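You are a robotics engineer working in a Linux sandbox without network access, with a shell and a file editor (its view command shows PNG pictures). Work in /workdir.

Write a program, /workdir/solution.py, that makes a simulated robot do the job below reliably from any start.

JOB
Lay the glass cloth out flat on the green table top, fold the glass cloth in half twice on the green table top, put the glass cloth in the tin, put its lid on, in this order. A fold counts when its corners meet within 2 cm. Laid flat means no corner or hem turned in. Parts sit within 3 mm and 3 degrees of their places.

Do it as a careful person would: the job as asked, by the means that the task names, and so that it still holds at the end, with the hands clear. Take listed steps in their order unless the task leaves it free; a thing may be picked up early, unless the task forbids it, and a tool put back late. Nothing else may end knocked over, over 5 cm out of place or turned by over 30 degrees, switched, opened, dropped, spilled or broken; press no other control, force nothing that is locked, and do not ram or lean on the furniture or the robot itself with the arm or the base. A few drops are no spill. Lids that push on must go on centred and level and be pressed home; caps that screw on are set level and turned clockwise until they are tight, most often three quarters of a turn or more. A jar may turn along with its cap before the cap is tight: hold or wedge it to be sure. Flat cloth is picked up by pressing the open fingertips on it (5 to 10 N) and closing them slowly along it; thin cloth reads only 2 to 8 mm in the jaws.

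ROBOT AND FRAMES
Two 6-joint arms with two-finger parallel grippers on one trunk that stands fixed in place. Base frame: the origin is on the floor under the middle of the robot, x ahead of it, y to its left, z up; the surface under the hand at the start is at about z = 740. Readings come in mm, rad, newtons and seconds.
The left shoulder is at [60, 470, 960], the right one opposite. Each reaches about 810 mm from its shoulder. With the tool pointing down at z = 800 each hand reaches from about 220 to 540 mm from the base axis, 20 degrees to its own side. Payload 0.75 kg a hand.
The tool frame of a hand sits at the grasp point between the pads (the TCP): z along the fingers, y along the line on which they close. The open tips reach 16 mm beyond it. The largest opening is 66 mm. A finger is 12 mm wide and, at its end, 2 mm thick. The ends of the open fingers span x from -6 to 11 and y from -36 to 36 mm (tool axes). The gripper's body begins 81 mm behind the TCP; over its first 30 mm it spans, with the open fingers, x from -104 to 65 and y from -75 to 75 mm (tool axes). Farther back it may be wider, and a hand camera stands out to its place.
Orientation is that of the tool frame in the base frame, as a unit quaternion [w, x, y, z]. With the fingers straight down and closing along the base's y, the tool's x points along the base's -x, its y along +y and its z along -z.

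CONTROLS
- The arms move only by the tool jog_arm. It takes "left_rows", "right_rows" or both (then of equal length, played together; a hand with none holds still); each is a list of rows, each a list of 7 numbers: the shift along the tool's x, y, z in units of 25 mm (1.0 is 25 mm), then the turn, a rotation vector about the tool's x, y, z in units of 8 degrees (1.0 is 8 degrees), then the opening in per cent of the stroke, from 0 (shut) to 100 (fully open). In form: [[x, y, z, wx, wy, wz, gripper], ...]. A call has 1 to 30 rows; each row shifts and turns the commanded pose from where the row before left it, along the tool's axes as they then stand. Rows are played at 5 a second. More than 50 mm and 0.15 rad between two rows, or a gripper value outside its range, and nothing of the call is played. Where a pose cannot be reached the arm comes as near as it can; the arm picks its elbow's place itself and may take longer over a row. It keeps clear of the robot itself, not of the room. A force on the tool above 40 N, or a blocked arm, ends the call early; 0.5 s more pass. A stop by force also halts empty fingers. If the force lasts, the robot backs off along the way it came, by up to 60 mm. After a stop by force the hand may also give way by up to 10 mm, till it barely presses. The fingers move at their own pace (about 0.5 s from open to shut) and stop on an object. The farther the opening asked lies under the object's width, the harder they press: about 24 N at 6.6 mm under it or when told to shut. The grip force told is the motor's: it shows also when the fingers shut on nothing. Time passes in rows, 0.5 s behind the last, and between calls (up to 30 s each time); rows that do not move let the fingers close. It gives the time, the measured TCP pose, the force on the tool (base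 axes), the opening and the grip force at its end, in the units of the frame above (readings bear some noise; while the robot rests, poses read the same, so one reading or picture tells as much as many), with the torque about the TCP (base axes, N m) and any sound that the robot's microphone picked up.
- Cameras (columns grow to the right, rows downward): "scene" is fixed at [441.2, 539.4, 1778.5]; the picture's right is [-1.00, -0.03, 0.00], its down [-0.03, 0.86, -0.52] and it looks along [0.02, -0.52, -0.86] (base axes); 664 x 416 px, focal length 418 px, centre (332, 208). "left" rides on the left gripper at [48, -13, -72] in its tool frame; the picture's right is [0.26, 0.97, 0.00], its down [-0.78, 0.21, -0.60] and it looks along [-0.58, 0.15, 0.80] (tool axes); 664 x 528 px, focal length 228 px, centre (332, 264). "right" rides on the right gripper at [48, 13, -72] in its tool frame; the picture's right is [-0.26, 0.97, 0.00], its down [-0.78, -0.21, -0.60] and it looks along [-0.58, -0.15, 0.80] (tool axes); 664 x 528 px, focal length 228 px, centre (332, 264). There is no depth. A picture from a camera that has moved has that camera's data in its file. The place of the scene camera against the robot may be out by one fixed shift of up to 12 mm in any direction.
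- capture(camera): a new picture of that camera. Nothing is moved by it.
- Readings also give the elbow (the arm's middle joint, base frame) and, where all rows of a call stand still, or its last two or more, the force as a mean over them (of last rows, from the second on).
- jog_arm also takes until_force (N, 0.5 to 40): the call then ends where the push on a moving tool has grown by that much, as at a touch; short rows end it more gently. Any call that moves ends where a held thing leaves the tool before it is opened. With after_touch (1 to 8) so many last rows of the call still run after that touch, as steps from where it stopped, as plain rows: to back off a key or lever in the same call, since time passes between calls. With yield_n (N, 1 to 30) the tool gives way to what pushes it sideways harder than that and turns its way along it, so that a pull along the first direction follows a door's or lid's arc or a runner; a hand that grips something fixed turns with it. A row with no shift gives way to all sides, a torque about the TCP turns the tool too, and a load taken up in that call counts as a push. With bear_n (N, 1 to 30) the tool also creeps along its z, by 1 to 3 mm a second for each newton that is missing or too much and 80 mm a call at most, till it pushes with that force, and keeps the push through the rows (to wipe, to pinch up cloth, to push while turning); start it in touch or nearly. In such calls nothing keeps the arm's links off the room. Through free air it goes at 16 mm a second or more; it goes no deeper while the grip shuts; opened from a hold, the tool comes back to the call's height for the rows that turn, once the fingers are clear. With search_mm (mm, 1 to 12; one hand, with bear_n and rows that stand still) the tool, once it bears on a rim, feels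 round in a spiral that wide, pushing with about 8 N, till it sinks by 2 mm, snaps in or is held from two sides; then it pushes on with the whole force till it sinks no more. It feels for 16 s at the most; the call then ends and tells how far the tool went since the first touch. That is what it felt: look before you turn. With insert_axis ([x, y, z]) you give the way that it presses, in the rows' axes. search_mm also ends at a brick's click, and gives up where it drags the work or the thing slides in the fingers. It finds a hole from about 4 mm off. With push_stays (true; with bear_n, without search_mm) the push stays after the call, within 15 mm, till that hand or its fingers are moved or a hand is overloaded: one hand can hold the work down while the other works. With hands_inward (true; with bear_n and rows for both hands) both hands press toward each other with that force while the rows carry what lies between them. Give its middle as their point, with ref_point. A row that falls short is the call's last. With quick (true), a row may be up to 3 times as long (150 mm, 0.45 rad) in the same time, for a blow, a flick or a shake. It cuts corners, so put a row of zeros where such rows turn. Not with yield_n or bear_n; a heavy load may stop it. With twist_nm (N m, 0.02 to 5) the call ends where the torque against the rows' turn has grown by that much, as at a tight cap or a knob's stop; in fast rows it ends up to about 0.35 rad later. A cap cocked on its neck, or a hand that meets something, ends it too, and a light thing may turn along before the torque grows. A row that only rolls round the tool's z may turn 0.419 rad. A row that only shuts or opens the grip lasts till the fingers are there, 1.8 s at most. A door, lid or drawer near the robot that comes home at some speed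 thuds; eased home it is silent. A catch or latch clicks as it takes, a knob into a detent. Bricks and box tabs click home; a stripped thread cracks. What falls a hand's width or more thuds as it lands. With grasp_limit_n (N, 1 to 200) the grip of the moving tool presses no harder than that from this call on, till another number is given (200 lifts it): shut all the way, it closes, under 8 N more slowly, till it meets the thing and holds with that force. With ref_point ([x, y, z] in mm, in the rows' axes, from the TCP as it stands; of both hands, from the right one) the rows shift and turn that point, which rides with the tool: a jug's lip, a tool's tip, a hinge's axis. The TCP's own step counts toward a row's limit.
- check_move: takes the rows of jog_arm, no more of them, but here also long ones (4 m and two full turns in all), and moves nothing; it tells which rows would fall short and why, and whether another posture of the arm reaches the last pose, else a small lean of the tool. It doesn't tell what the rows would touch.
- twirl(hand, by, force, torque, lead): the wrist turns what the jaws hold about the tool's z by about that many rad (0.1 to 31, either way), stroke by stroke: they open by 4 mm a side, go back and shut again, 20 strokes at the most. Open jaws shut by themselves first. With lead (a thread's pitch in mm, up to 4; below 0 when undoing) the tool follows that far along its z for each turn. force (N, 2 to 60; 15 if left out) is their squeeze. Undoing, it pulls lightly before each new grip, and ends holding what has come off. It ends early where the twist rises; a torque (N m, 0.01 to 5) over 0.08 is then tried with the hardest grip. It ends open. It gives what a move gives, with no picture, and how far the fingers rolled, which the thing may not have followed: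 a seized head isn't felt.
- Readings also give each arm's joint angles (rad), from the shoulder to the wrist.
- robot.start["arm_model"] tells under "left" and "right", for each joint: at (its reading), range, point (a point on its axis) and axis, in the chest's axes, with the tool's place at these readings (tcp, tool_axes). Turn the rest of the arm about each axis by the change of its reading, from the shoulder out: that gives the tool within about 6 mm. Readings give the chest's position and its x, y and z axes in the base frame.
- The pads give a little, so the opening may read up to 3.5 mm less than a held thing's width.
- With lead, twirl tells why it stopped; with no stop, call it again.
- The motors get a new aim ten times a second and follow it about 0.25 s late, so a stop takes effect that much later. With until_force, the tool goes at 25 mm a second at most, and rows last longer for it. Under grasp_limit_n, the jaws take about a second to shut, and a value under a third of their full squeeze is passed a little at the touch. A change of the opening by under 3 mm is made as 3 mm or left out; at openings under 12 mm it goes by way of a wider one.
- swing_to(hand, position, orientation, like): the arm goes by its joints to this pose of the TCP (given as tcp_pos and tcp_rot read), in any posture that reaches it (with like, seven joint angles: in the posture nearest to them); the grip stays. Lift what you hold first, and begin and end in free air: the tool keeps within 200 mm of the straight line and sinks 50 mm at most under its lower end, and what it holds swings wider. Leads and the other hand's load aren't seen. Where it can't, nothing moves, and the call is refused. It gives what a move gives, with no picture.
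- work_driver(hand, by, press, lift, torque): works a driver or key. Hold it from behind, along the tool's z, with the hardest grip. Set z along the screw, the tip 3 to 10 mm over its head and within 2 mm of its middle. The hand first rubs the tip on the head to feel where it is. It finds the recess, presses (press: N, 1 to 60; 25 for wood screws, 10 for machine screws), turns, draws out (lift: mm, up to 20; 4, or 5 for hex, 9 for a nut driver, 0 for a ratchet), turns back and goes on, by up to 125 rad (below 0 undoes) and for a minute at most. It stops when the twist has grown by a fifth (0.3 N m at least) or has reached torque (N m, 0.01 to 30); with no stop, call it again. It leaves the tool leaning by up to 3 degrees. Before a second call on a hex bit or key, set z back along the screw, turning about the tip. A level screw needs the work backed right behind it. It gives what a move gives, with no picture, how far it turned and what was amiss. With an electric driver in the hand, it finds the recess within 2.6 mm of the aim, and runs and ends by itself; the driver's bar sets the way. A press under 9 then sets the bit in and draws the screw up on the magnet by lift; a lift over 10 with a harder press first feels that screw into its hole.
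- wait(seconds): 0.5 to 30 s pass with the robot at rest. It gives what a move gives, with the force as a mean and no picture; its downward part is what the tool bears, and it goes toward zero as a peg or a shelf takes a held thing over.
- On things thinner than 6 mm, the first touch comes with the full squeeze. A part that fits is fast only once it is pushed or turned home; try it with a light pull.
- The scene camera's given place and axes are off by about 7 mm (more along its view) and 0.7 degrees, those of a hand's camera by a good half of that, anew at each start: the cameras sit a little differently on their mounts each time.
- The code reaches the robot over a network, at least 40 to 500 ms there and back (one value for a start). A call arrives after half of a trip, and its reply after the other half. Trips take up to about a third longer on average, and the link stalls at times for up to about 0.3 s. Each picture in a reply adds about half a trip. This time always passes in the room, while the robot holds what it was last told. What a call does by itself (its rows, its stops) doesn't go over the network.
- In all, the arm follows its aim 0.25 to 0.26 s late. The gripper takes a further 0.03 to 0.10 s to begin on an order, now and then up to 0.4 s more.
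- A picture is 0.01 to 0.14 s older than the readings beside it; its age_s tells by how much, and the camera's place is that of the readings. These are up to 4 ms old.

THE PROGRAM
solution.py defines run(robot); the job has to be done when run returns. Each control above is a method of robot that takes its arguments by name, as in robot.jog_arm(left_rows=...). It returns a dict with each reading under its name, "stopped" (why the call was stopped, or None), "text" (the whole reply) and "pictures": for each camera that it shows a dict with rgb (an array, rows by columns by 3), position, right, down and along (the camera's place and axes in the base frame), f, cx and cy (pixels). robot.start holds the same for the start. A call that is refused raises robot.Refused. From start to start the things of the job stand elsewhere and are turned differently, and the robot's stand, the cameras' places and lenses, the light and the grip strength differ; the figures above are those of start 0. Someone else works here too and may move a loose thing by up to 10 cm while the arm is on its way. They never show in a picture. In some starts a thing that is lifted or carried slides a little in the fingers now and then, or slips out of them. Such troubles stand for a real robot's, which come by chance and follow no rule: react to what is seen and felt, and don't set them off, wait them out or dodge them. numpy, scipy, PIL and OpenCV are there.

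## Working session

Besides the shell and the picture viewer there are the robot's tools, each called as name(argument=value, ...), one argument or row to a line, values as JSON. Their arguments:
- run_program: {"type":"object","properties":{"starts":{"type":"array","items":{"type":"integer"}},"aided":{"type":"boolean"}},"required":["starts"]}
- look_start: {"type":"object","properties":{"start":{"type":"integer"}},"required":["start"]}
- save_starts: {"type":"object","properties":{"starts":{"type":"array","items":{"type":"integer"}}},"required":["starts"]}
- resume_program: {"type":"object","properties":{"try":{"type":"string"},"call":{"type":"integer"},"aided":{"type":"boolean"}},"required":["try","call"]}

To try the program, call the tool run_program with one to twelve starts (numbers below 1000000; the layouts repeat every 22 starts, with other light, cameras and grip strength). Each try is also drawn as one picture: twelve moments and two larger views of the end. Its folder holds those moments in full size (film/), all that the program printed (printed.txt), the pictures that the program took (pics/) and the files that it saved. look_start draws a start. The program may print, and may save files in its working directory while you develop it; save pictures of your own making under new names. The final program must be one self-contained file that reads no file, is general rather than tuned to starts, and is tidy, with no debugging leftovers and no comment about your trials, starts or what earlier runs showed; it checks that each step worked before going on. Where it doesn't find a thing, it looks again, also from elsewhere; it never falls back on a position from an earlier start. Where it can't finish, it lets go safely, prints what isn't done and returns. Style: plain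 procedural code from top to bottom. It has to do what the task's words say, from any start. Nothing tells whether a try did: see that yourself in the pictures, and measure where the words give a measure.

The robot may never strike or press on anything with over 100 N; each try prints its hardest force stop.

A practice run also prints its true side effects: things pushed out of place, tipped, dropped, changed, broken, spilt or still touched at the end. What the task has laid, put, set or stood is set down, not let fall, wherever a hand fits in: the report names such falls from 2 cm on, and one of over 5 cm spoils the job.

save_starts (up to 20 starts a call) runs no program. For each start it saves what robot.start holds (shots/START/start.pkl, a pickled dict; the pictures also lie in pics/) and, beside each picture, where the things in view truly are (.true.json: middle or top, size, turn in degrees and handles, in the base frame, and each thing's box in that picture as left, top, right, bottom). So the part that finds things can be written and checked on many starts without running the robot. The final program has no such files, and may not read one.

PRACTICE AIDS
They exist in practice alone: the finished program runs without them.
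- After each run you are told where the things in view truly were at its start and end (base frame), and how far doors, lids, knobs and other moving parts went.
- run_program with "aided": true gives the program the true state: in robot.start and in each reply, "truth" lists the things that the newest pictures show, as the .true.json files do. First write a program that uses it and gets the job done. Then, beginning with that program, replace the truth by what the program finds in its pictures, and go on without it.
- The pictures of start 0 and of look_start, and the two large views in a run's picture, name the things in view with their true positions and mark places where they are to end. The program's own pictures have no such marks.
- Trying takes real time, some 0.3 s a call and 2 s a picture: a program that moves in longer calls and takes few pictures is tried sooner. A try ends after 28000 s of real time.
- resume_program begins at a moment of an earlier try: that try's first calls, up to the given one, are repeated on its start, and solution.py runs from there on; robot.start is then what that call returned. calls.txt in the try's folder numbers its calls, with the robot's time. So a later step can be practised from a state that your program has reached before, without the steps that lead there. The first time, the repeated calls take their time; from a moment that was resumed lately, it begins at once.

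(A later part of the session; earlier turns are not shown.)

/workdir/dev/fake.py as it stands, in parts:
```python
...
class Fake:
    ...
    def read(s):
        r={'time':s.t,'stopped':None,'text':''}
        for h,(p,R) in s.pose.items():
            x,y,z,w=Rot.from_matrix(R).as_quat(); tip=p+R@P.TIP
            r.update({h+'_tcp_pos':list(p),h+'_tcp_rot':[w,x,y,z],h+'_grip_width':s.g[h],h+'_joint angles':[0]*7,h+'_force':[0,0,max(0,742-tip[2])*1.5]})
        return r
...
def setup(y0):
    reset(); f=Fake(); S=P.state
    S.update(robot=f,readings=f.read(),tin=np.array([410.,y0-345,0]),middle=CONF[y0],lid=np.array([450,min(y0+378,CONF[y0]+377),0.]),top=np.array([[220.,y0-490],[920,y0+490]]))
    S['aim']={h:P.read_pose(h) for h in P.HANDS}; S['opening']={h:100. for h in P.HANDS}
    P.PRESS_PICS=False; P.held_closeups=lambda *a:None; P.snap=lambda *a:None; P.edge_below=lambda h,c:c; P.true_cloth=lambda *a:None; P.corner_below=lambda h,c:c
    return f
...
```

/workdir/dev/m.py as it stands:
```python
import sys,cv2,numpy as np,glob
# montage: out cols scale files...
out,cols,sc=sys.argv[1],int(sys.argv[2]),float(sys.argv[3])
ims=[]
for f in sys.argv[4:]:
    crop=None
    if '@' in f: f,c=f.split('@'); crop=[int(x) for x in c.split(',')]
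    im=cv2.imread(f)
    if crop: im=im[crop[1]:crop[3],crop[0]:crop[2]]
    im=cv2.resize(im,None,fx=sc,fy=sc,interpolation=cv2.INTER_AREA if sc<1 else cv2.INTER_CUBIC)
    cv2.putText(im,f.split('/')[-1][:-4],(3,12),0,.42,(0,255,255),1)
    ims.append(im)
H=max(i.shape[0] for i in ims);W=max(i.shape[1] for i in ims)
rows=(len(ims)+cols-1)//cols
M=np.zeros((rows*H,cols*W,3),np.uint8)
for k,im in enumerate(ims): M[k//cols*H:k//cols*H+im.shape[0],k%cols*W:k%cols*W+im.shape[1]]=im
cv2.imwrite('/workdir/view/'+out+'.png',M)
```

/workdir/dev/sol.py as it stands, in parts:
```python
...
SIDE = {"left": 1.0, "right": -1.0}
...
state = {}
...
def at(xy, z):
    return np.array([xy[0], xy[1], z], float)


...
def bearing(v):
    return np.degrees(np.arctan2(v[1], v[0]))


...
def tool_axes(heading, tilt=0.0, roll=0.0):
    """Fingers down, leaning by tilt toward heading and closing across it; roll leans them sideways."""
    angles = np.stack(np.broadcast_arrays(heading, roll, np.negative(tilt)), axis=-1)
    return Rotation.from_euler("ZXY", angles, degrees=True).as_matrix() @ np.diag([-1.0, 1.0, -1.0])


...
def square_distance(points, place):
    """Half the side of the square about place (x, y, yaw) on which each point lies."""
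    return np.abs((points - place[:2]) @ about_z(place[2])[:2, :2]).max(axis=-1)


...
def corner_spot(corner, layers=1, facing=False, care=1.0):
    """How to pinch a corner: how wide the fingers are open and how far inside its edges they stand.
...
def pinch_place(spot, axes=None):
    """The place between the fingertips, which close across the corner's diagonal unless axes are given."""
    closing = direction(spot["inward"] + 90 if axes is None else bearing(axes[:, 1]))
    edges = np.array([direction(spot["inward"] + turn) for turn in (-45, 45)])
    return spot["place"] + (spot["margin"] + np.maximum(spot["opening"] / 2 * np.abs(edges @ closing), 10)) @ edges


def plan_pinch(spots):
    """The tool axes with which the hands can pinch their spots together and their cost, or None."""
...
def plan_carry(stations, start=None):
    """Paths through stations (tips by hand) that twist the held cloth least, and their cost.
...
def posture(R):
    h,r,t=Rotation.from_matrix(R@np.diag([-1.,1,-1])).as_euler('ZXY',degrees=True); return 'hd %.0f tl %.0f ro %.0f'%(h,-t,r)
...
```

View /workdir/runs/027_start9/film.png

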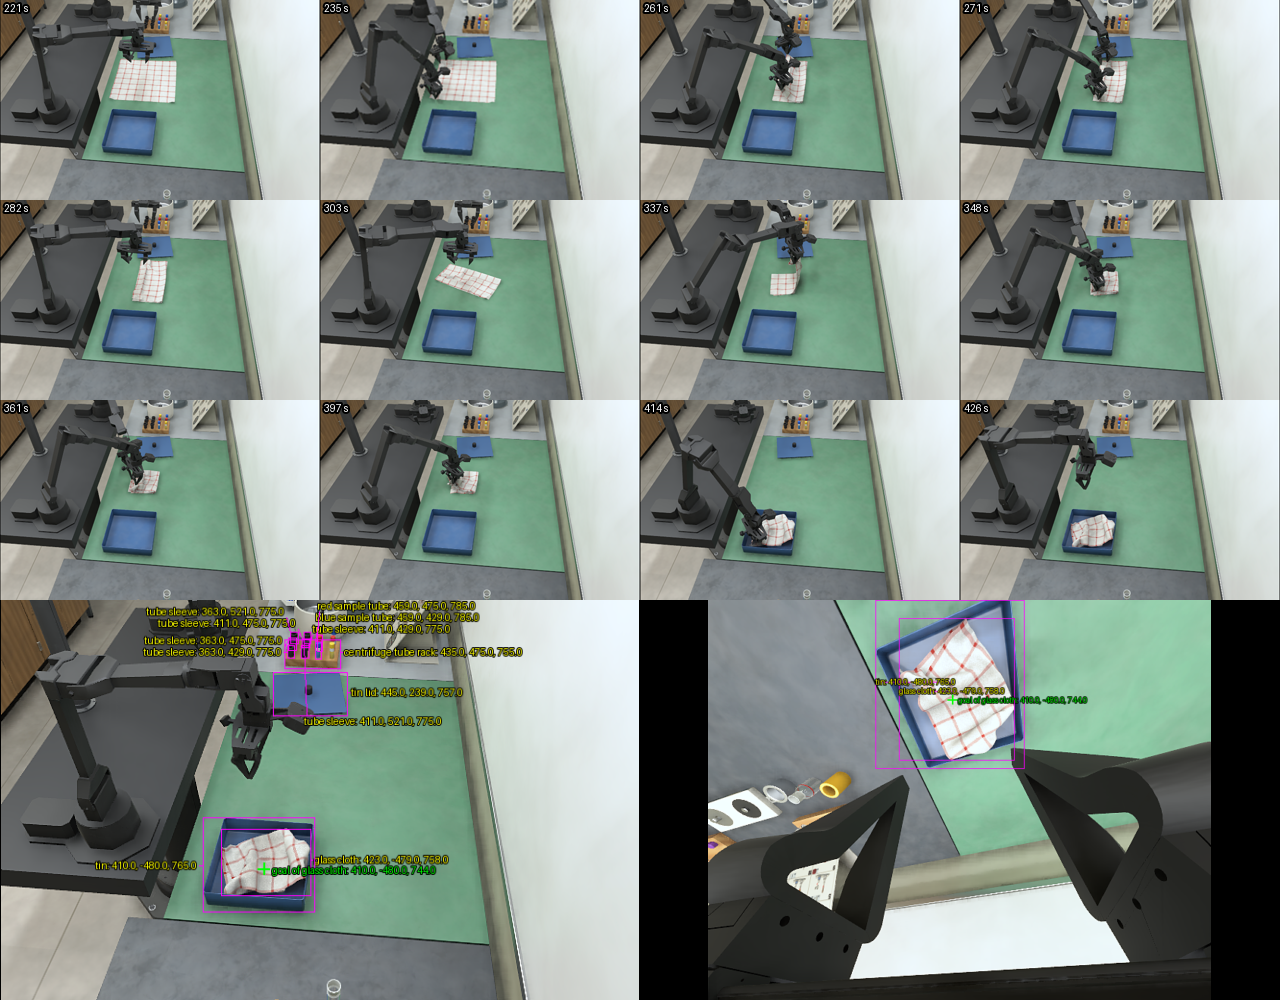

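```bash
cd /workdir; grep -v '^ *[0-9.]* *\. ' runs/028_start9/log.txt | cut -c1-190 | head -100
```

```text
228.4 corner left [245.4 92.0] place=[247.5 92.0] inward=-44.0 index=296 angles=[94.4 92.6 93.0]
228.4 corner right [246.8 -260.4] place=[251.1 -256.7] inward=45.7 index=391 angles=[112.2 103.4 95.6]
233.5 landing left=[-1.02 2.40 6.7] right=[-2.49 -1.59 9.4]
235.4 pressed left=([2.15 0.08 3.1] 17.5) right=([-2.70 -0.86 2.51] 18.7)
239.6 LOST stopped in row 8 (right hand): the held thing left the tool; the commanded pose is now the measured one ((left [271.7 71.5 757.5] [267.3 76.5 748.7]) (right [273.3 -229.7 759.3] [
245.9 closed left=([1.53 -6.4 3.8] 3.6 0.00) right=([0.26 5.3 3.2] 3.8 0.00)
247.1 held left=[19.5 18.3] right=[21.1 20.2]
247.1 TRUE taken open 0.88 top 770.0 ((245 86 748) (257 -245 770) (589 -262 745) (582 92 750))
247.1 span 300.9 301.3
256.6 TRUE out open 0.53 top 927.0 ((479 84 901) (488 -244 927) (335 -252 744) (353 99 743))
259.5 misses left=[4.5 14.1] right=[-11.3 -3.7]
259.5 TRUE mid open 0.52 top 821.0 ((386 86 796) (397 -244 821) (336 -253 744) (353 100 743))
262.6 misses left=[0.35 8.8] right=[-0.61 -8.8]
265.1 misses left=[0.77 9.2] right=[-6.7 -7.4]
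267.3 TRUE end open 0.50 top 775.0 ((355 91 755) (344 -239 775) (323 -250 744) (354 100 743))
272.1 TRUE free open 0.51 top 760.0 ((355 90 746) (335 -242 759) (324 -249 745) (354 101 743))
278.5 TRUE survey open 0.51 top 760.0 ((355 90 746) (335 -242 759) (324 -249 745) (354 101 743))
278.5 STATE fold1
278.5 TRUE FOLD1 open 0.51 top 760.0 ((355 90 746) (335 -242 759) (324 -249 745) (354 101 743))
278.5 PAIRS FOLD1 (11 19)
278.5 folded? ([355.3 180.6 357.2 180.0] [4.2 3.8 2.88 11.3] [2.61 0.83 4.0 1.38])
290.1 pressed right=([-2.47 0.53 3.5] 17.0)
300.4 TRUE survey open 0.48 top 762.0 ((598 15 746) (293 -2 758) (286 8 745) (609 18 743))
300.4 twisted -102.6 -82.8 [-8.5 0.24]
300.4 STATE twist
300.4 TRUE TWIST open 0.48 top 762.0 ((598 15 746) (293 -2 758) (286 8 745) (609 18 743))
300.4 PAIRS TWIST (12 18)
306.4 corner left [283.3 -3.0] place=[289.0 7.1] inward=-49.1 index=368 angles=[96.5 96.0 95.5]
306.4 corner right [267.8 -184.4] place=[273.0 -171.7] inward=42.6 index=361 angles=[98.4 94.0 91.5]
311.6 landing left=[0.43 -1.95 5.3] right=[-0.61 -0.84 8.7]
313.6 pressed left=([3.7 -2.24 4.8] 14.5) right=([0.25 0.91 3.7] 18.2)
319.9 LOST stopped in row 9 (right hand): the held thing left the tool; the commanded pose is now the measured one ((left [316.4 -23.9 758.3] [310.7 -14.9 745.1]) (right [298.4 -129.9 760.6]
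321.5 closed left=([4.9 -14.3 5.0] 9.8 0.00) right=([4.6 10.6 4.3] 3.6 -35.0)
322.8 held left=[27.2 23.2] right=[13.8 29.5]
322.8 TRUE taken open 0.44 top 768.0 ((603 6 746) (293 -18 762) (281 -13 750) (614 9 742))
322.8 span 111.3 110.5
332.2 TRUE out open 0.25 top 932.0 ((342 59 748) (441 34 922) (432 38 919) (286 -13 745))
335.1 misses left=[45.9 8.8] right=[13.1 -23.2]
335.1 TRUE mid open 0.27 top 834.0 ((340 59 748) (352 29 824) (343 33 818) (286 -16 745))
335.1 AGAIN 74.7 1.12
343.8 TRUE out open 0.27 top 933.0 ((346 62 748) (438 31 923) (441 -113 799) (288 -49 748))
346.7 misses left=[24.1 18.0] right=[-16.4 -52.7]
346.7 TRUE mid open 0.30 top 834.0 ((346 63 748) (368 29 824) (447 -88 754) (290 -54 748))
346.7 AGAIN 77.4 6.4
355.3 TRUE out open 0.30 top 933.0 ((348 74 749) (438 31 923) (463 -98 785) (279 -73 746))
358.2 misses left=[23.4 31.0] right=[-28.1 -68.3]
358.2 TRUE mid open 0.33 top 834.0 ((348 75 749) (369 29 824) (406 -90 748) (280 -76 745))
361.6 misses right=[-7.7 -39.6]
364.2 misses right=[-16.0 -15.1]
367.5 TRUE end open 0.30 top 781.0 ((336 60 748) (351 -26 768) (376 -120 743) (260 -92 747))
373.1 TRUE free open 0.30 top 781.0 ((336 60 749) (344 -18 746) (377 -120 743) (260 -92 747))
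380.4 TRUE survey open 0.30 top 781.0 ((336 60 749) (344 -18 746) (377 -120 743) (260 -92 747))
380.4 STATE fold2
380.4 TRUE FOLD2 open 0.30 top 781.0 ((336 60 749) (344 -18 746) (377 -120 743) (260 -92 747))
380.4 PAIRS FOLD2 (78 107 112 120 170 185)
380.4 folded? ([271.9 244.4 203.8 115.9] [0.84 58.5 3.6 10.0] [21.2 2.00 1.90 1.29])
388.6 find right tin (0.25 [405.5 -482.8 0.47]) 149
388.6 TRUE tin (410.0 -480.0 765.0) -90.0 tilt 0
394.1 corner right [468.5 -167.7] place=[460.3 -171.8] inward=129.4 index=83 angles=[103.4 99.8 99.9]
398.6 landing right=[-2.97 -1.61 12.1]
400.7 pressed right=([-0.44 3.3 3.3] 15.5)
405.1 LOST stopped in row 11 (right hand): the held thing left the tool; the commanded pose is now the measured one ((right [440.2 -141.0 760.9] [435.2 -146.8 749.1])) (right joints allow a 
406.5 closed right=([6.3 2.96 4.8] 4.1 0.00)
411.9 TRUE PADHANG open 0.11 top 1082.0 ((343 -21 817) (277 4 916) (324 -49 1030) (300 -77 920))
411.9 PAIRS PADHANG (84 116 122 125 134 216)
417.2 TRUE OVERTIN open 0.11 top 1081.0 ((505 -385 812) (545 -331 900) (504 -362 1022) (463 -358 915))
417.2 PAIRS OVERTIN (88 111 114 115 132 211)
423.1 TRUE INTIN open 0.22 top 798.0 ((519 -414 760) (470 -393 764) (377 -493 758) (396 -395 751))
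423.1 PAIRS INTIN (53 75 100 125 137 163)
428.1 TRUE TIN open 0.24 top 795.0 ((519 -412 760) (469 -392 763) (376 -492 760) (399 -395 751))
428.1 PAIRS TIN (54 71 100 122 137 164)
432.9 STATE tin
439.3 find left lid (0.18 [445.8 237.2 10.2]) 146
439.3 TRUE tin lid (445.0 239.0 757.0) -80.0 tilt 0
453.8 find left lid (0.26 [338.4 -6.5 -0.26]) 143
453.8 TRUE tin lid (338.0 -6.0 757.0) -91.0 tilt 0
460.2 find right tin (0.69 [407.6 -482.5 0.34]) 132
460.2 TRUE tin (410.0 -480.0 765.0) -90.0 tilt 0
460.2 tin high [407.6 -482.5 0.34]
462.3 find right tin (0.88 [407.9 -481.8 0.30]) 150
462.3 TRUE tin (410.0 -480.0 765.0) -90.0 tilt 0
467.8 find right lid (0.37 [335.0 -8.8 -0.00]) 130
467.8 TRUE tin lid (338.0 -6.0 757.0) -91.0 tilt 0
473.7 find right lid (0.36 [333.4 -8.7 0.19]) 121
473.7 TRUE tin lid (336.0 -6.0 757.0) -90.0 tilt 0
473.7 lid [333.4 -8.7 0.19] tin [407.9 -481.8 0.30] tip [408.7 -482.2 756.1]
484.0 yaw off 0.15 [-3.9 -0.88 61.1]
484.0 TRUE tin lid (408.0 -480.0 821.0) -90.0 tilt 1
484.0 TRUE tin (410.0 -480.0 765.0) -90.0 tilt 0
487.0 sunk [4.3 -0.65 43.9]
487.0 TRUE tin lid (416.0 -479.0 803.0) -90.0 tilt 2
487.0 TRUE tin (410.0 -480.0 765.0) -90.0 tilt 0
499.8 LOST stopped in row 3 (right hand): it sank and bears again, or is held from two sides; the commanded pose is now the measured one ((right [420.8 -481.6 808.9] [419.0 -478.8 817.5])) (
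499.8 
499.8 searched [7.4 -5.2 36.8]
499.8 TRUE tin lid (419.0 -484.0 799.0) -89.0 tilt 0
499.8 TRUE tin (410.0 -483.0 765.0) -89.0 tilt 0
503.2 TRUE tin lid (420.0 -484.0 799.0) -89.0 tilt 0
503.2 TRUE tin (411.0 -483.0 765.0) -89.0 tilt 0
```

View /workdir/view/a.png

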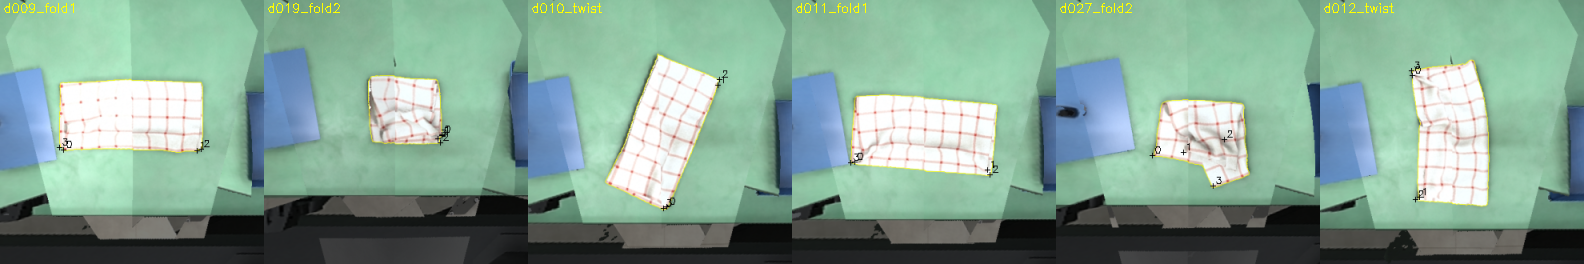

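```bash
cd /workdir; for r in 014 015 016 017 019 020 021 022 023 024 025 026; do echo "== $r"; grep -E "TRUE (fold|FOLD|free|hang|laid|end|down)" runs/${r}_start9/log.txt | cut -c1-150 | head -7; done; grep -n "def " dev/parts_v3/p6.py; sed -n 1,75p dev/parts_v3/p6.py
```

```text
== 014
== 015
== 016
== 017
== 019
== 020
== 021
== 022
255.8 TRUE fold hang open 0.11 top 949.0 ((412 243 776) (571 -53 796) (594 -46 776) (424 254 771))
265.7 TRUE fold1 open 0.52 top 765.0 ((374 227 754) (539 -55 741) (582 -56 742) (397 242 757))
300.7 TRUE fold hang open 0.07 top 944.0 ((234 48 764) (234 36 777) (240 77 768) (232 82 791))
310.7 TRUE fold2 open 0.28 top 756.0 ((272 45 746) (293 34 744) (294 79 741) (289 75 749))
== 023
== 024
261.9 TRUE hang24 open 0.53 top 942.0 ((413 131 773) (268 -129 751) (593 -115 746) (425 131 773))
264.9 TRUE hang12 open 0.51 top 954.0 ((421 131 786) (270 -116 751) (592 -107 746) (433 127 785))
276.1 TRUE laid open 0.50 top 779.0 ((384 162 761) (285 -77 751) (587 -72 745) (398 144 769))
282.3 TRUE free open 0.50 top 779.0 ((384 162 761) (285 -78 751) (587 -73 746) (399 144 768))
== 025
268.3 TRUE end open 0.50 top 772.0 ((296 81 753) (316 -244 772) (299 -262 743) (295 91 741))
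283.4 TRUE end open 0.51 top 768.0 ((292 80 753) (310 -244 768) (295 -266 741) (282 85 741))
298.7 TRUE end open 0.51 top 772.0 ((291 79 758) (310 -244 772) (295 -265 743) (289 89 742))
305.5 TRUE free open 0.50 top 760.0 ((288 84 755) (298 -252 760) (293 -257 741) (288 88 741))
== 026
252.5 TRUE hang open 0.11 top 1147.0 ((344 81 1114) (344 -238 1147) (362 -257 813) (386 87 823))
7:def rectangle(view, angle):
16:def edge_spot(first, second, opening, inset):
23:def fold_along(spots, centre, line, way):
45:def strip_place():
50:def pad_place():
55:def first_fold(view):
62:def second_fold(view):

# ---------------------------------------------------------------- folding

FOLD = {"opening": [32.0, 44.0], "inset": [12.0, 15.0]}


def rectangle(view, angle):
    """The corners of a rectangle of cloth whose far side lies toward about that bearing.

    They are the near left, near right, far right and far left one.
    """
    outline = view["outline"]
    return np.array([outline[np.argmax(outline @ direction(angle + turn))] for turn in (135, 225, 315, 45)])


def edge_spot(first, second, opening, inset):
    """How to pinch the middle of an edge that runs counter-clockwise from first to second."""
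    inward = bearing(second - first) + 90
    return {"place": (first + second) / 2, "inward": inward, "closing": inward + 90, "care": 2.0,
            "opening": opening, "inset": inset * direction(inward)}


def fold_along(spots, centre, line, way):
    """Lift the cloth by both ends of its middle line and drag it out doubled.

    It comes to lie about centre, dragged toward the bearing way with the hands abreast along line.
    """
    if not take(spots, edge_below):
        return False
    tips = {hand: pose_of(hand)[0][:2] for hand in HANDS}
    span = hands_apart()
    carry([{hand: at(tips[hand], TABLE + 60) for hand in HANDS}], 80)
    true_cloth("tent", True); [snap(hand) for hand in HANDS]  #D
    ends = {hand: centre + (CLOTH / 4 - 10) * direction(way) + SIDE[hand] * span / 2 * direction(line)
            for hand in HANDS}
    stations = dragging(ends, -(CLOTH / 2 + 40) * direction(way), CLOTH / 2 + 5)
    halfway = {hand: (at(tips[hand], TABLE + 205) + stations[0][hand]) / 2 for hand in HANDS}
    carry([{hand: at(tips[hand], TABLE + z) for hand in HANDS} for z in (130, 205)] + [halfway] + stations[:1], 120)
    true_cloth("fold hang", True); [snap(hand) for hand in HANDS]  #D
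    held = carry(stations[1:], 140)
    let_go(HANDS)
    return held


def strip_place():
    """Where the cloth lies after one fold: askew, so that both hands get at its middle line."""
    return np.array([408.0, max(50.0, beside_tin() + 222)])


def pad_place():
    """Where the cloth lies after two folds."""
    return np.array([370.0, max(-30.0, beside_tin() + 125)])


def first_fold(view):
    near_left, near_right, far_right, far_left = rectangle(view, 0)
    grip = FOLD["opening"][0], FOLD["inset"][0]
    spots = {"left": edge_spot(far_left, near_left, *grip), "right": edge_spot(near_right, far_right, *grip)}
    return fold_along(spots, strip_place(), 120, 210)


def second_fold(view):
    near_left, near_right, far_right, far_left = rectangle(view, 30)
    grip = FOLD["opening"][1], FOLD["inset"][1]
    spots = {"left": edge_spot(far_right, far_left, *grip), "right": edge_spot(near_left, near_right, *grip)}
    return fold_along(spots, pad_place(), 85, -5)
```

```bash
cd /workdir; for r in 011 012 013; do for d in runs/${r}_start*; do echo "$d: $(grep -E 'ROUND|SLIP|LOST|EMPTY|UNFIN' $d/log.txt | awk '{ if ($2=="ROUND") printf "R%s ", $5; else if ($2=="LOST") printf "L@%s ", $1; else printf "%s@%s ", $2,$1}')"; done; done; cat runs/013_start0/printed.txt | head; ls runs/013_start0 | head -50
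```

```text
runs/011_start3: 
runs/012_start0: R0.24 R0.30 R1.03 R1.03 R1.03 UNFINISHED@124.8 
runs/012_start1: R0.23 EMPTY@43.4 R0.34 R0.94 L@133.0 L@133.0 R0.35 R0.35 UNFINISHED@180.1 
runs/012_start13: R0.22 R0.27 L@61.1 L@61.1 L@61.9 L@61.9 L@76.3 L@76.3 SLIPPED@76.3 R0.29 R0.29 R0.29 UNFINISHED@113.6 
runs/012_start16: R0.25 R0.31 R0.99 EMPTY@160.6 R0.83 R0.83 UNFINISHED@206.3 
runs/012_start18: R0.20 EMPTY@42.9 R0.24 R0.96 EMPTY@136.1 EMPTY@149.5 R0.97 R0.89 EMPTY@237.6 EMPTY@251.0 UNFINISHED@283.8 
runs/012_start2: R0.30 R0.51 R0.75 R0.75 EMPTY@138.4 EMPTY@149.8 R0.88 L@213.0 L@213.0 SLIPPED@213.0 UNFINISHED@228.5 
runs/012_start20: R0.24 R0.25 R0.25 R0.24 R0.24 UNFINISHED@87.2 
runs/012_start3: R0.24 EMPTY@42.1 R0.35 EMPTY@84.5 R0.36 R1.03 R1.01 UNFINISHED@162.1 
runs/012_start4: R0.28 R0.40 L@92.5 L@92.5 L@93.7 L@93.7 R0.93 R0.93 R0.90 UNFINISHED@309.1 
runs/012_start5: R0.26 R0.41 R0.95 EMPTY@112.8 R1.03 EMPTY@171.9 EMPTY@181.0 R0.94 SLIPPED@236.3 UNFINISHED@247.3 
runs/012_start7: R0.26 EMPTY@36.5 EMPTY@53.0 R0.56 R1.01 EMPTY@148.2 R1.01 EMPTY@216.7 R0.96 UNFINISHED@290.9 
runs/012_start9: R0.23 EMPTY@58.4 EMPTY@70.9 R0.23 R0.33 EMPTY@152.0 L@166.8 L@166.8 SLIPPED@166.8 R0.30 R0.88 UNFINISHED@288.5 
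runs/013_start0: R0.24 R0.27 R1.00 R1.04 R1.04 
runs/013_start1: R0.23 R0.30 R1.03 R1.03 R1.01 R1.05 L@254.5 L@254.5 SLIPPED@254.5 R0.40 EMPTY@296.8 L@330.3 L@330.3 R0.38 L@358.5 L@358.5 SLIPPED@358.5 UNFINISHED@372.7 
runs/013_start13: R0.22 R0.28 R1.03 R1.03 L@162.9 L@162.9 SLIPPED@162.9 R0.38 R0.35 R0.36 R0.35 UNFINISHED@247.6 
runs/013_start16: R0.25 R0.31 R1.01 R0.72 R0.77 EMPTY@291.2 R0.71 R0.70 R1.03 EMPTY@481.5 
runs/013_start18: R0.20 R0.22 R0.24 L@94.2 L@95.0 L@95.8 L@96.6 L@97.4 L@98.2 EMPTY@101.0 L@103.2 L@104.0 L@104.8 L@105.6 L@106.4 L@107.2 EMPTY@110.7 L@112.8 L@113.6 L@114.4 L@115.2 L@116.0 L@116.8 L@123.4 R0.24 R0.22 L@172.0 L@172.0 EMPTY@173.3 EMPTY@182.5 L@225.2 L@225.2 R0.61 R0.54 R0.89 EMPTY@299.8 EMPTY@308.9 L@311.5 UNFINISHED@336.8 
runs/013_start2: R0.31 R0.53 R0.91 EMPTY@135.2 R0.98 R1.02 EMPTY@247.8 EMPTY@264.4 R1.02 EMPTY@314.9 EMPTY@331.2 R1.00 R1.00 UNFINISHED@397.4 
runs/013_start20: R0.24 R0.34 R0.82 R0.94 R1.05 EMPTY@255.7 EMPTY@272.9 R1.04 R0.89 R1.02 EMPTY@412.5 EMPTY@429.4 UNFINISHED@461.5 EMPTY@490.6 EMPTY@507.9 
runs/013_start3: R0.24 R0.30 R0.96 R1.03 R1.03 R1.04 R1.03 R1.03 EMPTY@340.0 
runs/013_start4: R0.29 R0.40 EMPTY@100.4 R1.04 R1.03 R1.04 R1.04 R1.03 R1.04 UNFINISHED@492.8 
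runs/013_start5: R0.26 R0.38 R1.02 R1.03 R1.04 R1.06 R1.05 
runs/013_start7: R0.26 R0.63 R0.98 R1.02 R1.03 R1.03 R1.05 R1.04 
runs/013_start9: R0.23 R0.35 R0.94 R1.04 R1.05 
calls.txt
caps.pkl
d001_survey.png
d002_hoverr.png
d003_survey.png
d004_hoverl.png
d005_hoverr.png
d006_rell.png
d007_relr.png
d008_survey.png
d009_hoverl.png
d010_hoverr.png
d011_rell.png
d012_relr.png
d013_survey.png
d014_hoverl.png
d015_hoverr.png
d016_rell.png
d017_relr.png
d018_flat.png
d019_edgel.png
d020_edger.png
d021_rell.png
d022_relr.png
d023_fold1.png
d024_edgel.png
d025_edger.png
d026_fold2.png
film
film.png
log.txt
pics
printed.txt
solution.py
state_end.pkl
state_flat.pkl
state_fold1.pkl
state_room.pkl
```

```bash
cd /workdir; grep -h LOST runs/013_start{1,13}/log.txt runs/012_start{1,13,2,4,9,5}/log.txt | cut -c1-150 | awk 'NR%2==1'; python3 dev/m.py a 8 0.55 $(ls runs/013_start4/d*survey.png | head -8) $(ls runs/013_start2/d*survey.png | head -8) $(ls runs/013_start16/d*survey.png| head -8) $(ls runs/013_start13/d*survey.png| head -8)
```

```text
254.5 LOST left stopped in row 4 (left hand): the held thing left the tool; the commanded pose is now the measured one [601.6 105.5 840.7] [435.0 130.
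330.3 LOST left None [308.8 279.1 1026.9] [426.0 184.3 1025.2] time: 330.3
358.5 LOST left stopped in row 1 (left hand): the held thing left the tool; the commanded pose is now the measured one [438.3 63.5 1156.7] [433.2 76.0
162.9 LOST left stopped in row 1 (left hand): the held thing left the tool; the commanded pose is now the measured one [308.5 135.9 772.8] [433.6 105.
133.0 LOST left stopped in row 3 (left hand): the held thing left the tool; the commanded pose is now the measured one [532.8 145.6 836.4] [508.2 126.
 61.1 LOST left None [293.2 97.6 817.9] [299.6 102.3 762.1] time: 61.1
 61.9 LOST left None [295.0 99.1 816.3] [307.5 103.5 762.1] time: 61.9
 76.3 LOST left stopped in row 13 (right hand): the force on the tool passed its limit at 40 N (the readings are from after the stop); the commanded p
213.0 LOST left stopped in row 3 (right hand): the held thing left the tool; the commanded pose is now the measured one [543.1 65.1 833.1] [515.3 137.
 92.5 LOST left None [313.5 110.0 812.3] [303.6 107.6 761.8] time: 92.5
 93.7 LOST left None [312.9 109.8 811.2] [295.9 110.2 761.8] time: 93.7
166.8 LOST left stopped in row 2 (right hand): the held thing left the tool; the commanded pose is now the measured one [312.6 -52.9 820.0] [519.2 8.9
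```

View /workdir/view/a.png

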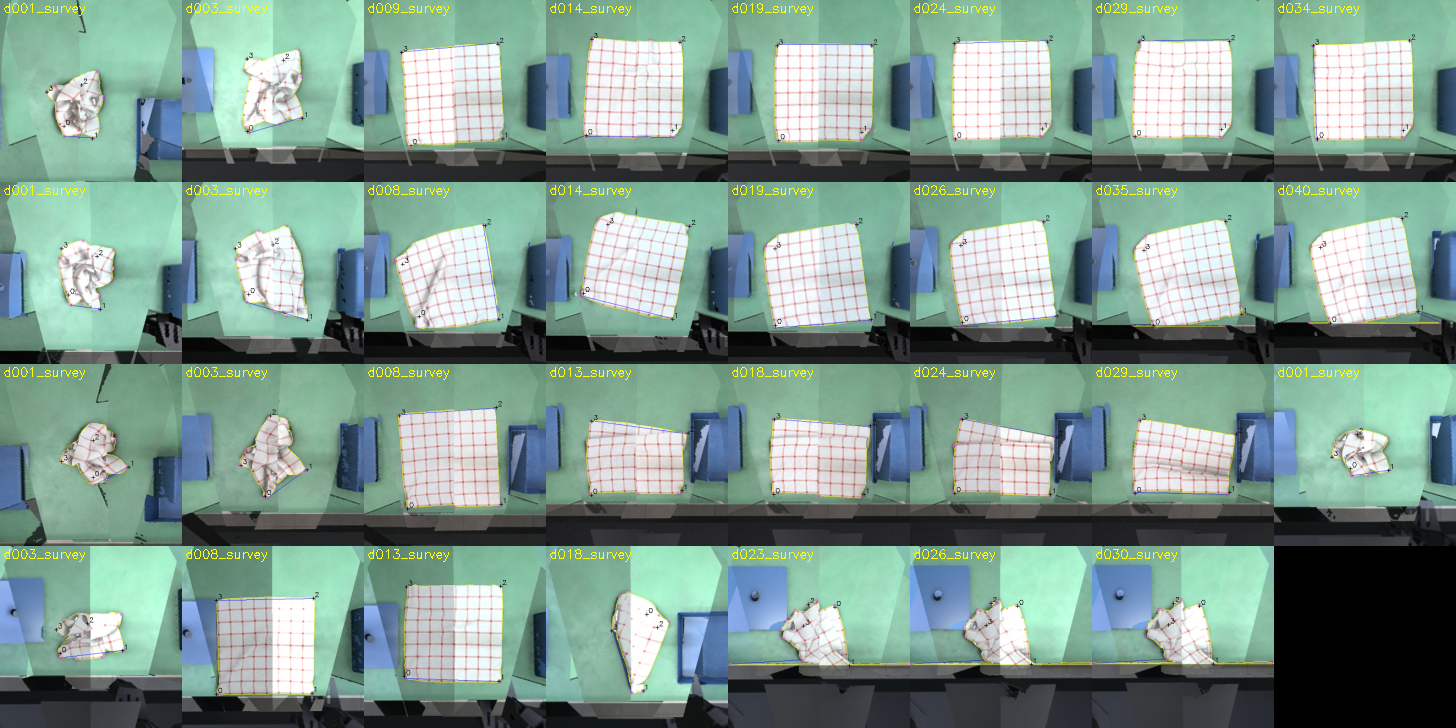

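```bash
cd /workdir; cat > /tmp/srch2.py <<'E'
import sys,os,time; sys.path.insert(0,'/workdir/dev')
import fake, sol as S, numpy as np
from fake import *
D=S.direction
def clear(pts,lid):
    pts=np.vstack([np.linspace(a,b,12) for a,b in zip(pts,np.roll(pts,1,0))])
    return min(S.square_distance(pts,S.state['tin']).min()-S.TIN_HALF,S.square_distance(pts,lid).min()-S.LID_HALF)
def slay(o,a,span,start,ex):
    u,h=D(a),D(a+90)
    st=[{k:S.at(o+x*u+S.SIDE[k]*span/2*h,740+z) for k in S.HANDS} for x,z in((0,375),(95+ex/2,285),(210+ex,175),(70+ex,17))]
    p,c=S.plan_carry(st,start)
    return c,p
ex=20
for y0,a1,y1 in ((-135,35,40),(-35,35,40),(65,-35,-40),(165,-35,60)):
    f=setup(y0); lid=np.array([590.,y0+370,0]); res=[]
    u,h=D(a1),D(a1+90); s=1 if a1<0 else -1
    P1=np.array([262.,y1]); P2=P1+178*u
    cp=dict(place=P1,inward=S.bearing(u+s*h)); cs=dict(place=P2,inward=S.bearing(-u+s*h))
    sp={'left' if s>0 else 'right':S.corner_spot(cp,2,True,2),'right' if s>0 else 'left':S.corner_spot(cs,1,True)}
    pl=S.plan_pinch(sp); start={k:(S.at(S.pinch_place(sp[k]),1130),pl[0][k]) for k in S.HANDS}
    for a in (-45,-30,-15,0,15):
        u,h=D(a),D(a+90)
        for x in (250,280):
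          for y in range(-120,161,30):
            o=np.array([x,y]); F=o+(50+ex)*u
            pts=np.array([F+88*h,F-88*h,F-88*h+178*u,F+88*h+178*u])
            if clear(pts,lid)<25 or pts[:,0].min()<245 or (o-88*h)[0]<215 or (o+88*h)[0]<215: continue
            c1,p=slay(o,a,122,start,ex)
            if not np.isfinite(c1): continue
            k=3 if s<0 else 2
            cc=dict(place=pts[k],inward=S.bearing(pts.mean(0)-pts[k]))
            pp=S.plan_pinch({'right':S.corner_spot(cc,4,False)})
            if pp: res.append((c1/4+pp[1],a,x,y,c1,pp[1],S.posture(pp[0]['right']),cc['inward'],' | '.join(S.posture(p[k][2][1]) for k in S.HANDS),' | '.join(S.posture(p[k][3][1]) for k in S.HANDS)))
    print('==',y0)
    for r in sorted(res)[:7]: print('%.0f ang %d o %d %d slay %.0f pinch %.0f %s inw %.0f  out %s  end %s'%r)
E
time python3 /tmp/srch2.py
```

```text
== -135
25 ang -45 o 280 -30 slay 101 pinch 0 hd -0 tl -0 ro 0 inw 180  out hd -81 tl 60 ro 10 | hd -1 tl -0 ro 0  end hd -91 tl 45 ro 0 | hd -1 tl -0 ro 0
25 ang -45 o 280 0 slay 102 pinch 0 hd -0 tl -0 ro 0 inw 180  out hd -81 tl 55 ro -0 | hd -1 tl -0 ro 0  end hd -91 tl 45 ro 0 | hd -1 tl -0 ro 0
26 ang -30 o 280 -60 slay 103 pinch 0 hd 15 tl -0 ro 0 inw -165  out hd -76 tl 60 ro 0 | hd 14 tl -0 ro 0  end hd -76 tl 40 ro 0 | hd 14 tl -5 ro 0
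26 ang -15 o 250 -120 slay 104 pinch 0 hd 30 tl -0 ro 0 inw -150  out hd -61 tl 50 ro 0 | hd 29 tl -0 ro 0  end hd -61 tl 35 ro 0 | hd 29 tl 0 ro 10
26 ang -15 o 250 -90 slay 99 pinch 2 hd 30 tl 4 ro 0 inw -150  out hd -61 tl 45 ro 0 | hd 29 tl -0 ro 0  end hd -61 tl 35 ro 0 | hd 29 tl 0 ro 10
27 ang -45 o 280 30 slay 99 pinch 2 hd -0 tl 4 ro 0 inw 180  out hd -91 tl 55 ro 0 | hd -1 tl -0 ro 0  end hd -91 tl 40 ro 0 | hd -1 tl -5 ro 0
27 ang -30 o 280 -90 slay 110 pinch 0 hd 15 tl -0 ro 0 inw -165  out hd -66 tl 65 ro 0 | hd 14 tl -0 ro 0  end hd -76 tl 45 ro 0 | hd 14 tl -0 ro 0
== -35
25 ang -45 o 280 0 slay 102 pinch 0 hd -0 tl -0 ro 0 inw 180  out hd -81 tl 55 ro -0 | hd -1 tl -0 ro 0  end hd -91 tl 45 ro 0 | hd -1 tl -0 ro 0
26 ang -15 o 250 -90 slay 99 pinch 2 hd 30 tl 4 ro 0 inw -150  out hd -61 tl 45 ro 0 | hd 29 tl -0 ro 0  end hd -61 tl 35 ro 0 | hd 29 tl 0 ro 10
27 ang -45 o 280 30 slay 99 pinch 2 hd -0 tl 4 ro 0 inw 180  out hd -91 tl 55 ro 0 | hd -1 tl -0 ro 0  end hd -91 tl 40 ro 0 | hd -1 tl -5 ro 0
28 ang -30 o 280 -30 slay 94 pinch 5 hd 15 tl 8 ro 0 inw -165  out hd -76 tl 50 ro 0 | hd 14 tl -0 ro 0  end hd -76 tl 40 ro 0 | hd 14 tl -5 ro 0
30 ang 0 o 250 -120 slay 102 pinch 5 hd 45 tl 8 ro 0 inw -135  out hd -46 tl 45 ro 0 | hd 44 tl -0 ro 0  end hd -46 tl 40 ro 0 | hd 44 tl -5 ro 0
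30 ang -15 o 250 -60 slay 103 pinch 5 hd 30 tl 8 ro 0 inw -150  out hd -61 tl 45 ro 0 | hd 29 tl -0 ro 0  end hd -61 tl 35 ro -10 | hd 29 tl 0 ro 10
30 ang -15 o 280 -90 slay 104 pinch 5 hd 30 tl 8 ro 0 inw -150  out hd -61 tl 50 ro 0 | hd 29 tl -0 ro 0  end hd -61 tl 35 ro 0 | hd 29 tl 0 ro 10
== 65
26 ang 0 o 250 -30 slay 98 pinch 2 hd -45 tl -0 ro 0 inw 135  out hd -44 tl 30 ro -10 | hd 16 tl 5 ro 0  end hd -44 tl 25 ro -20 | hd 16 tl -0 ro 0
27 ang -15 o 250 30 slay 106 pinch 0 hd 120 tl -0 ro 0 inw 120  out hd -59 tl 20 ro -10 | hd 1 tl -0 ro 10  end hd -59 tl 20 ro -10 | hd 1 tl -0 ro 10
28 ang -15 o 280 30 slay 110 pinch 0 hd 120 tl -0 ro 0 inw 120  out hd -59 tl 25 ro -10 | hd 1 tl -0 ro 10  end hd -59 tl 30 ro -10 | hd 1 tl -0 ro 0
28 ang -15 o 250 60 slay 113 pinch 0 hd 120 tl -0 ro 0 inw 120  out hd -59 tl 20 ro -10 | hd 1 tl 10 ro 10  end hd -59 tl 20 ro -10 | hd 1 tl 10 ro 10
32 ang -30 o 280 90 slay 128 pinch 0 hd 105 tl -0 ro 0 inw 105  out hd -74 tl 25 ro 0 | hd -14 tl 15 ro 10  end hd -74 tl 25 ro 0 | hd -14 tl 15 ro 10
32 ang -30 o 280 60 slay 129 pinch 0 hd 105 tl -0 ro 0 inw 105  out hd -74 tl 30 ro 0 | hd -14 tl 10 ro 10  end hd -74 tl 30 ro 0 | hd -14 tl 10 ro 10
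34 ang -30 o 280 120 slay 137 pinch 0 hd 105 tl -0 ro 0 inw 105  out hd -74 tl 20 ro -0 | hd -14 tl 10 ro 20  end hd -74 tl 15 ro 0 | hd -14 tl 10 ro 20
== 165
68 ang -15 o 250 120 slay 117 pinch 38 hd 95 tl 16 ro 0 inw 120  out hd -59 tl -0 ro 0 | hd -4 tl 10 ro 30  end hd -59 tl -0 ro 0 | hd -4 tl 10 ro 30
86 ang -15 o 250 150 slay 117 pinch 56 hd 90 tl 24 ro 0 inw 120  out hd -59 tl -0 ro 0 | hd -4 tl 10 ro 30  end hd -59 tl -0 ro 0 | hd -4 tl 10 ro 30
100 ang 0 o 250 60 slay 116 pinch 71 hd 0 tl 24 ro 0 inw 135  out hd -44 tl 15 ro 0 | hd 11 tl 10 ro 20  end hd -44 tl 20 ro -10 | hd 11 tl 5 ro 10
111 ang 15 o 250 30 slay 111 pinch 84 hd 10 tl 32 ro 0 inw 150  out hd -29 tl 20 ro -10 | hd 26 tl 25 ro 10  end hd -29 tl 20 ro -10 | hd 26 tl 10 ro 10
114 ang -15 o 280 150 slay 130 pinch 81 hd 65 tl 24 ro 0 inw 120  out hd -59 tl 5 ro 0 | hd -4 tl 20 ro 30  end hd -59 tl -0 ro 0 | hd -4 tl 20 ro 30
115 ang 0 o 280 60 slay 121 pinch 85 hd 5 tl 28 ro 0 inw 135  out hd -44 tl 15 ro 0 | hd 11 tl 20 ro 20  end hd -44 tl 20 ro -10 | hd 11 tl 5 ro 10
122 ang -15 o 280 120 slay 123 pinch 91 hd 5 tl 24 ro 0 inw 120  out hd -59 tl 10 ro 0 | hd -4 tl 10 ro 20  end hd -59 tl 10 ro 0 | hd -4 tl 10 ro 20
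real	0m29.815s
user	0m28.026s
sys	0m1.908s
```

```bash
cd /workdir; cat > /tmp/srch3.py <<'E'
exec(open('/tmp/srch.py').read().split('for y0')[0])
for y0,angs in ((-35,(30,35,40,45,50)),(65,(-30,-35,-40,-45)),(165,(-30,-35,-40))):
    f=setup(y0); lid=np.array([590.,y0+370,0]); m=S.state['middle']; res=[]
    for a in angs:
        u,h=D(a),D(a+90); s=1 if a<0 else -1
        for x1 in (268,):
          for y1 in range(-90,141,15):
            P1=np.array([x1,y1]); P2=P1+178*u; F=P1+s*175*h; P0=P1-45*u
            cl=clear(np.array([P0,P2,P2+s*350*h,P0+s*350*h]),lid)
            if cl<28: continue
            start={k:(np.array([330,m+S.SIDE[k]*150,1130.]),S.tool_axes(-45*S.SIDE[k])) for k in S.HANDS}
            c1,p=slay(F-52*u,a,300,start)
            if not np.isfinite(c1): continue
            cp=dict(place=P1,inward=S.bearing(u+s*h)); cs=dict(place=P2,inward=S.bearing(-u+s*h))
            sp={'left' if s>0 else 'right':S.corner_spot(cp,2,True,2),'right' if s>0 else 'left':S.corner_spot(cs,1,True)}
            pl=S.plan_pinch(sp)
            if pl: res.append((c1/4+pl[1],a,y1,cl,c1,pl[1],' | '.join(S.posture(pl[0][k]) for k in S.HANDS),max(abs(np.degrees(np.arccos(-w[1][2,2]))) for k in p for w in p[k])))
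    print('==',y0)
    for r in sorted(res)[:9]: print('%.0f ang %d y1 %d clear %.0f slay %.0f pinch %.0f %s maxtilt %.0f'%r)
E
time python3 /tmp/srch3.py
```

```text
== -35
86 ang 45 y1 45 clear 33 slay 89 pinch 64 hd -90 tl 36 ro 0 | hd -0 tl -0 ro 0 maxtilt 36
89 ang 50 y1 30 clear 38 slay 102 pinch 63 hd -85 tl 32 ro 0 | hd -0 tl -4 ro 0 maxtilt 36
92 ang 40 y1 60 clear 30 slay 71 pinch 74 hd -95 tl 40 ro 0 | hd -5 tl 8 ro 0 maxtilt 28
93 ang 50 y1 45 clear 53 slay 110 pinch 65 hd -85 tl 32 ro 0 | hd -5 tl -0 ro 0 maxtilt 41
101 ang 45 y1 60 clear 48 slay 90 pinch 79 hd -90 tl 36 ro 0 | hd -5 tl 8 ro 0 maxtilt 40
106 ang 40 y1 75 clear 45 slay 73 pinch 88 hd -70 tl -0 ro 0 | hd -5 tl 24 ro 0 maxtilt 32
110 ang 45 y1 75 clear 60 slay 92 pinch 87 hd -60 tl -0 ro 0 | hd -0 tl 20 ro 0 maxtilt 38
112 ang 50 y1 60 clear 66 slay 111 pinch 84 hd -90 tl 36 ro -0 | hd -0 tl 8 ro 0 maxtilt 42
113 ang 50 y1 75 clear 51 slay 109 pinch 86 hd -55 tl -4 ro 0 | hd 5 tl 16 ro 0 maxtilt 44
== 65
97 ang -30 y1 -45 clear 33 slay 41 pinch 87 hd 15 tl 16 ro 0 | hd 75 tl -4 ro 0 maxtilt 15
98 ang -30 y1 -30 clear 46 slay 44 pinch 87 hd 15 tl 16 ro 0 | hd 75 tl -4 ro 0 maxtilt 18
98 ang -30 y1 -15 clear 37 slay 45 pinch 87 hd 15 tl 16 ro 0 | hd 75 tl -4 ro 0 maxtilt 22
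99 ang -35 y1 -30 clear 35 slay 54 pinch 86 hd 10 tl 16 ro 0 | hd 70 tl -4 ro 0 maxtilt 18
100 ang -35 y1 -15 clear 35 slay 57 pinch 86 hd 10 tl 16 ro 0 | hd 70 tl -4 ro 0 maxtilt 22
104 ang -40 y1 -15 clear 38 slay 73 pinch 86 hd 5 tl 16 ro 0 | hd 65 tl -4 ro 0 maxtilt 27
108 ang -45 y1 0 clear 41 slay 88 pinch 86 hd -0 tl 16 ro 0 | hd 60 tl -4 ro 0 maxtilt 28
== 165
112 ang -35 y1 75 clear 40 slay 89 pinch 90 hd 10 tl 16 ro 0 | hd 65 tl 4 ro 0 maxtilt 41
112 ang -30 y1 60 clear 38 slay 72 pinch 94 hd 15 tl 20 ro 0 | hd 70 tl 8 ro 0 maxtilt 36
115 ang -30 y1 75 clear 41 slay 82 pinch 94 hd 15 tl 20 ro 0 | hd 70 tl 8 ro 0 maxtilt 38
115 ang -40 y1 90 clear 34 slay 103 pinch 90 hd 5 tl 16 ro 0 | hd 60 tl 4 ro 0 maxtilt 44
116 ang -30 y1 90 clear 36 slay 90 pinch 93 hd 35 tl -4 ro 0 | hd 100 tl 20 ro 0 maxtilt 45
118 ang -35 y1 90 clear 30 slay 94 pinch 94 hd 10 tl 20 ro 0 | hd 65 tl 8 ro 0 maxtilt 42/tmp/srch3.py:17: RuntimeWarning: invalid value encountered in arccos
  if pl: res.append((c1/4+pl[1],a,y1,cl,c1,pl[1],' | '.join(S.posture(pl[0][k]) for k in S.HANDS),max(abs(np.degrees(np.arccos(-w[1][2,2]))) for k in p for w in p[k])))

real	0m8.861s
user	0m8.526s
sys	0m0.532s
```

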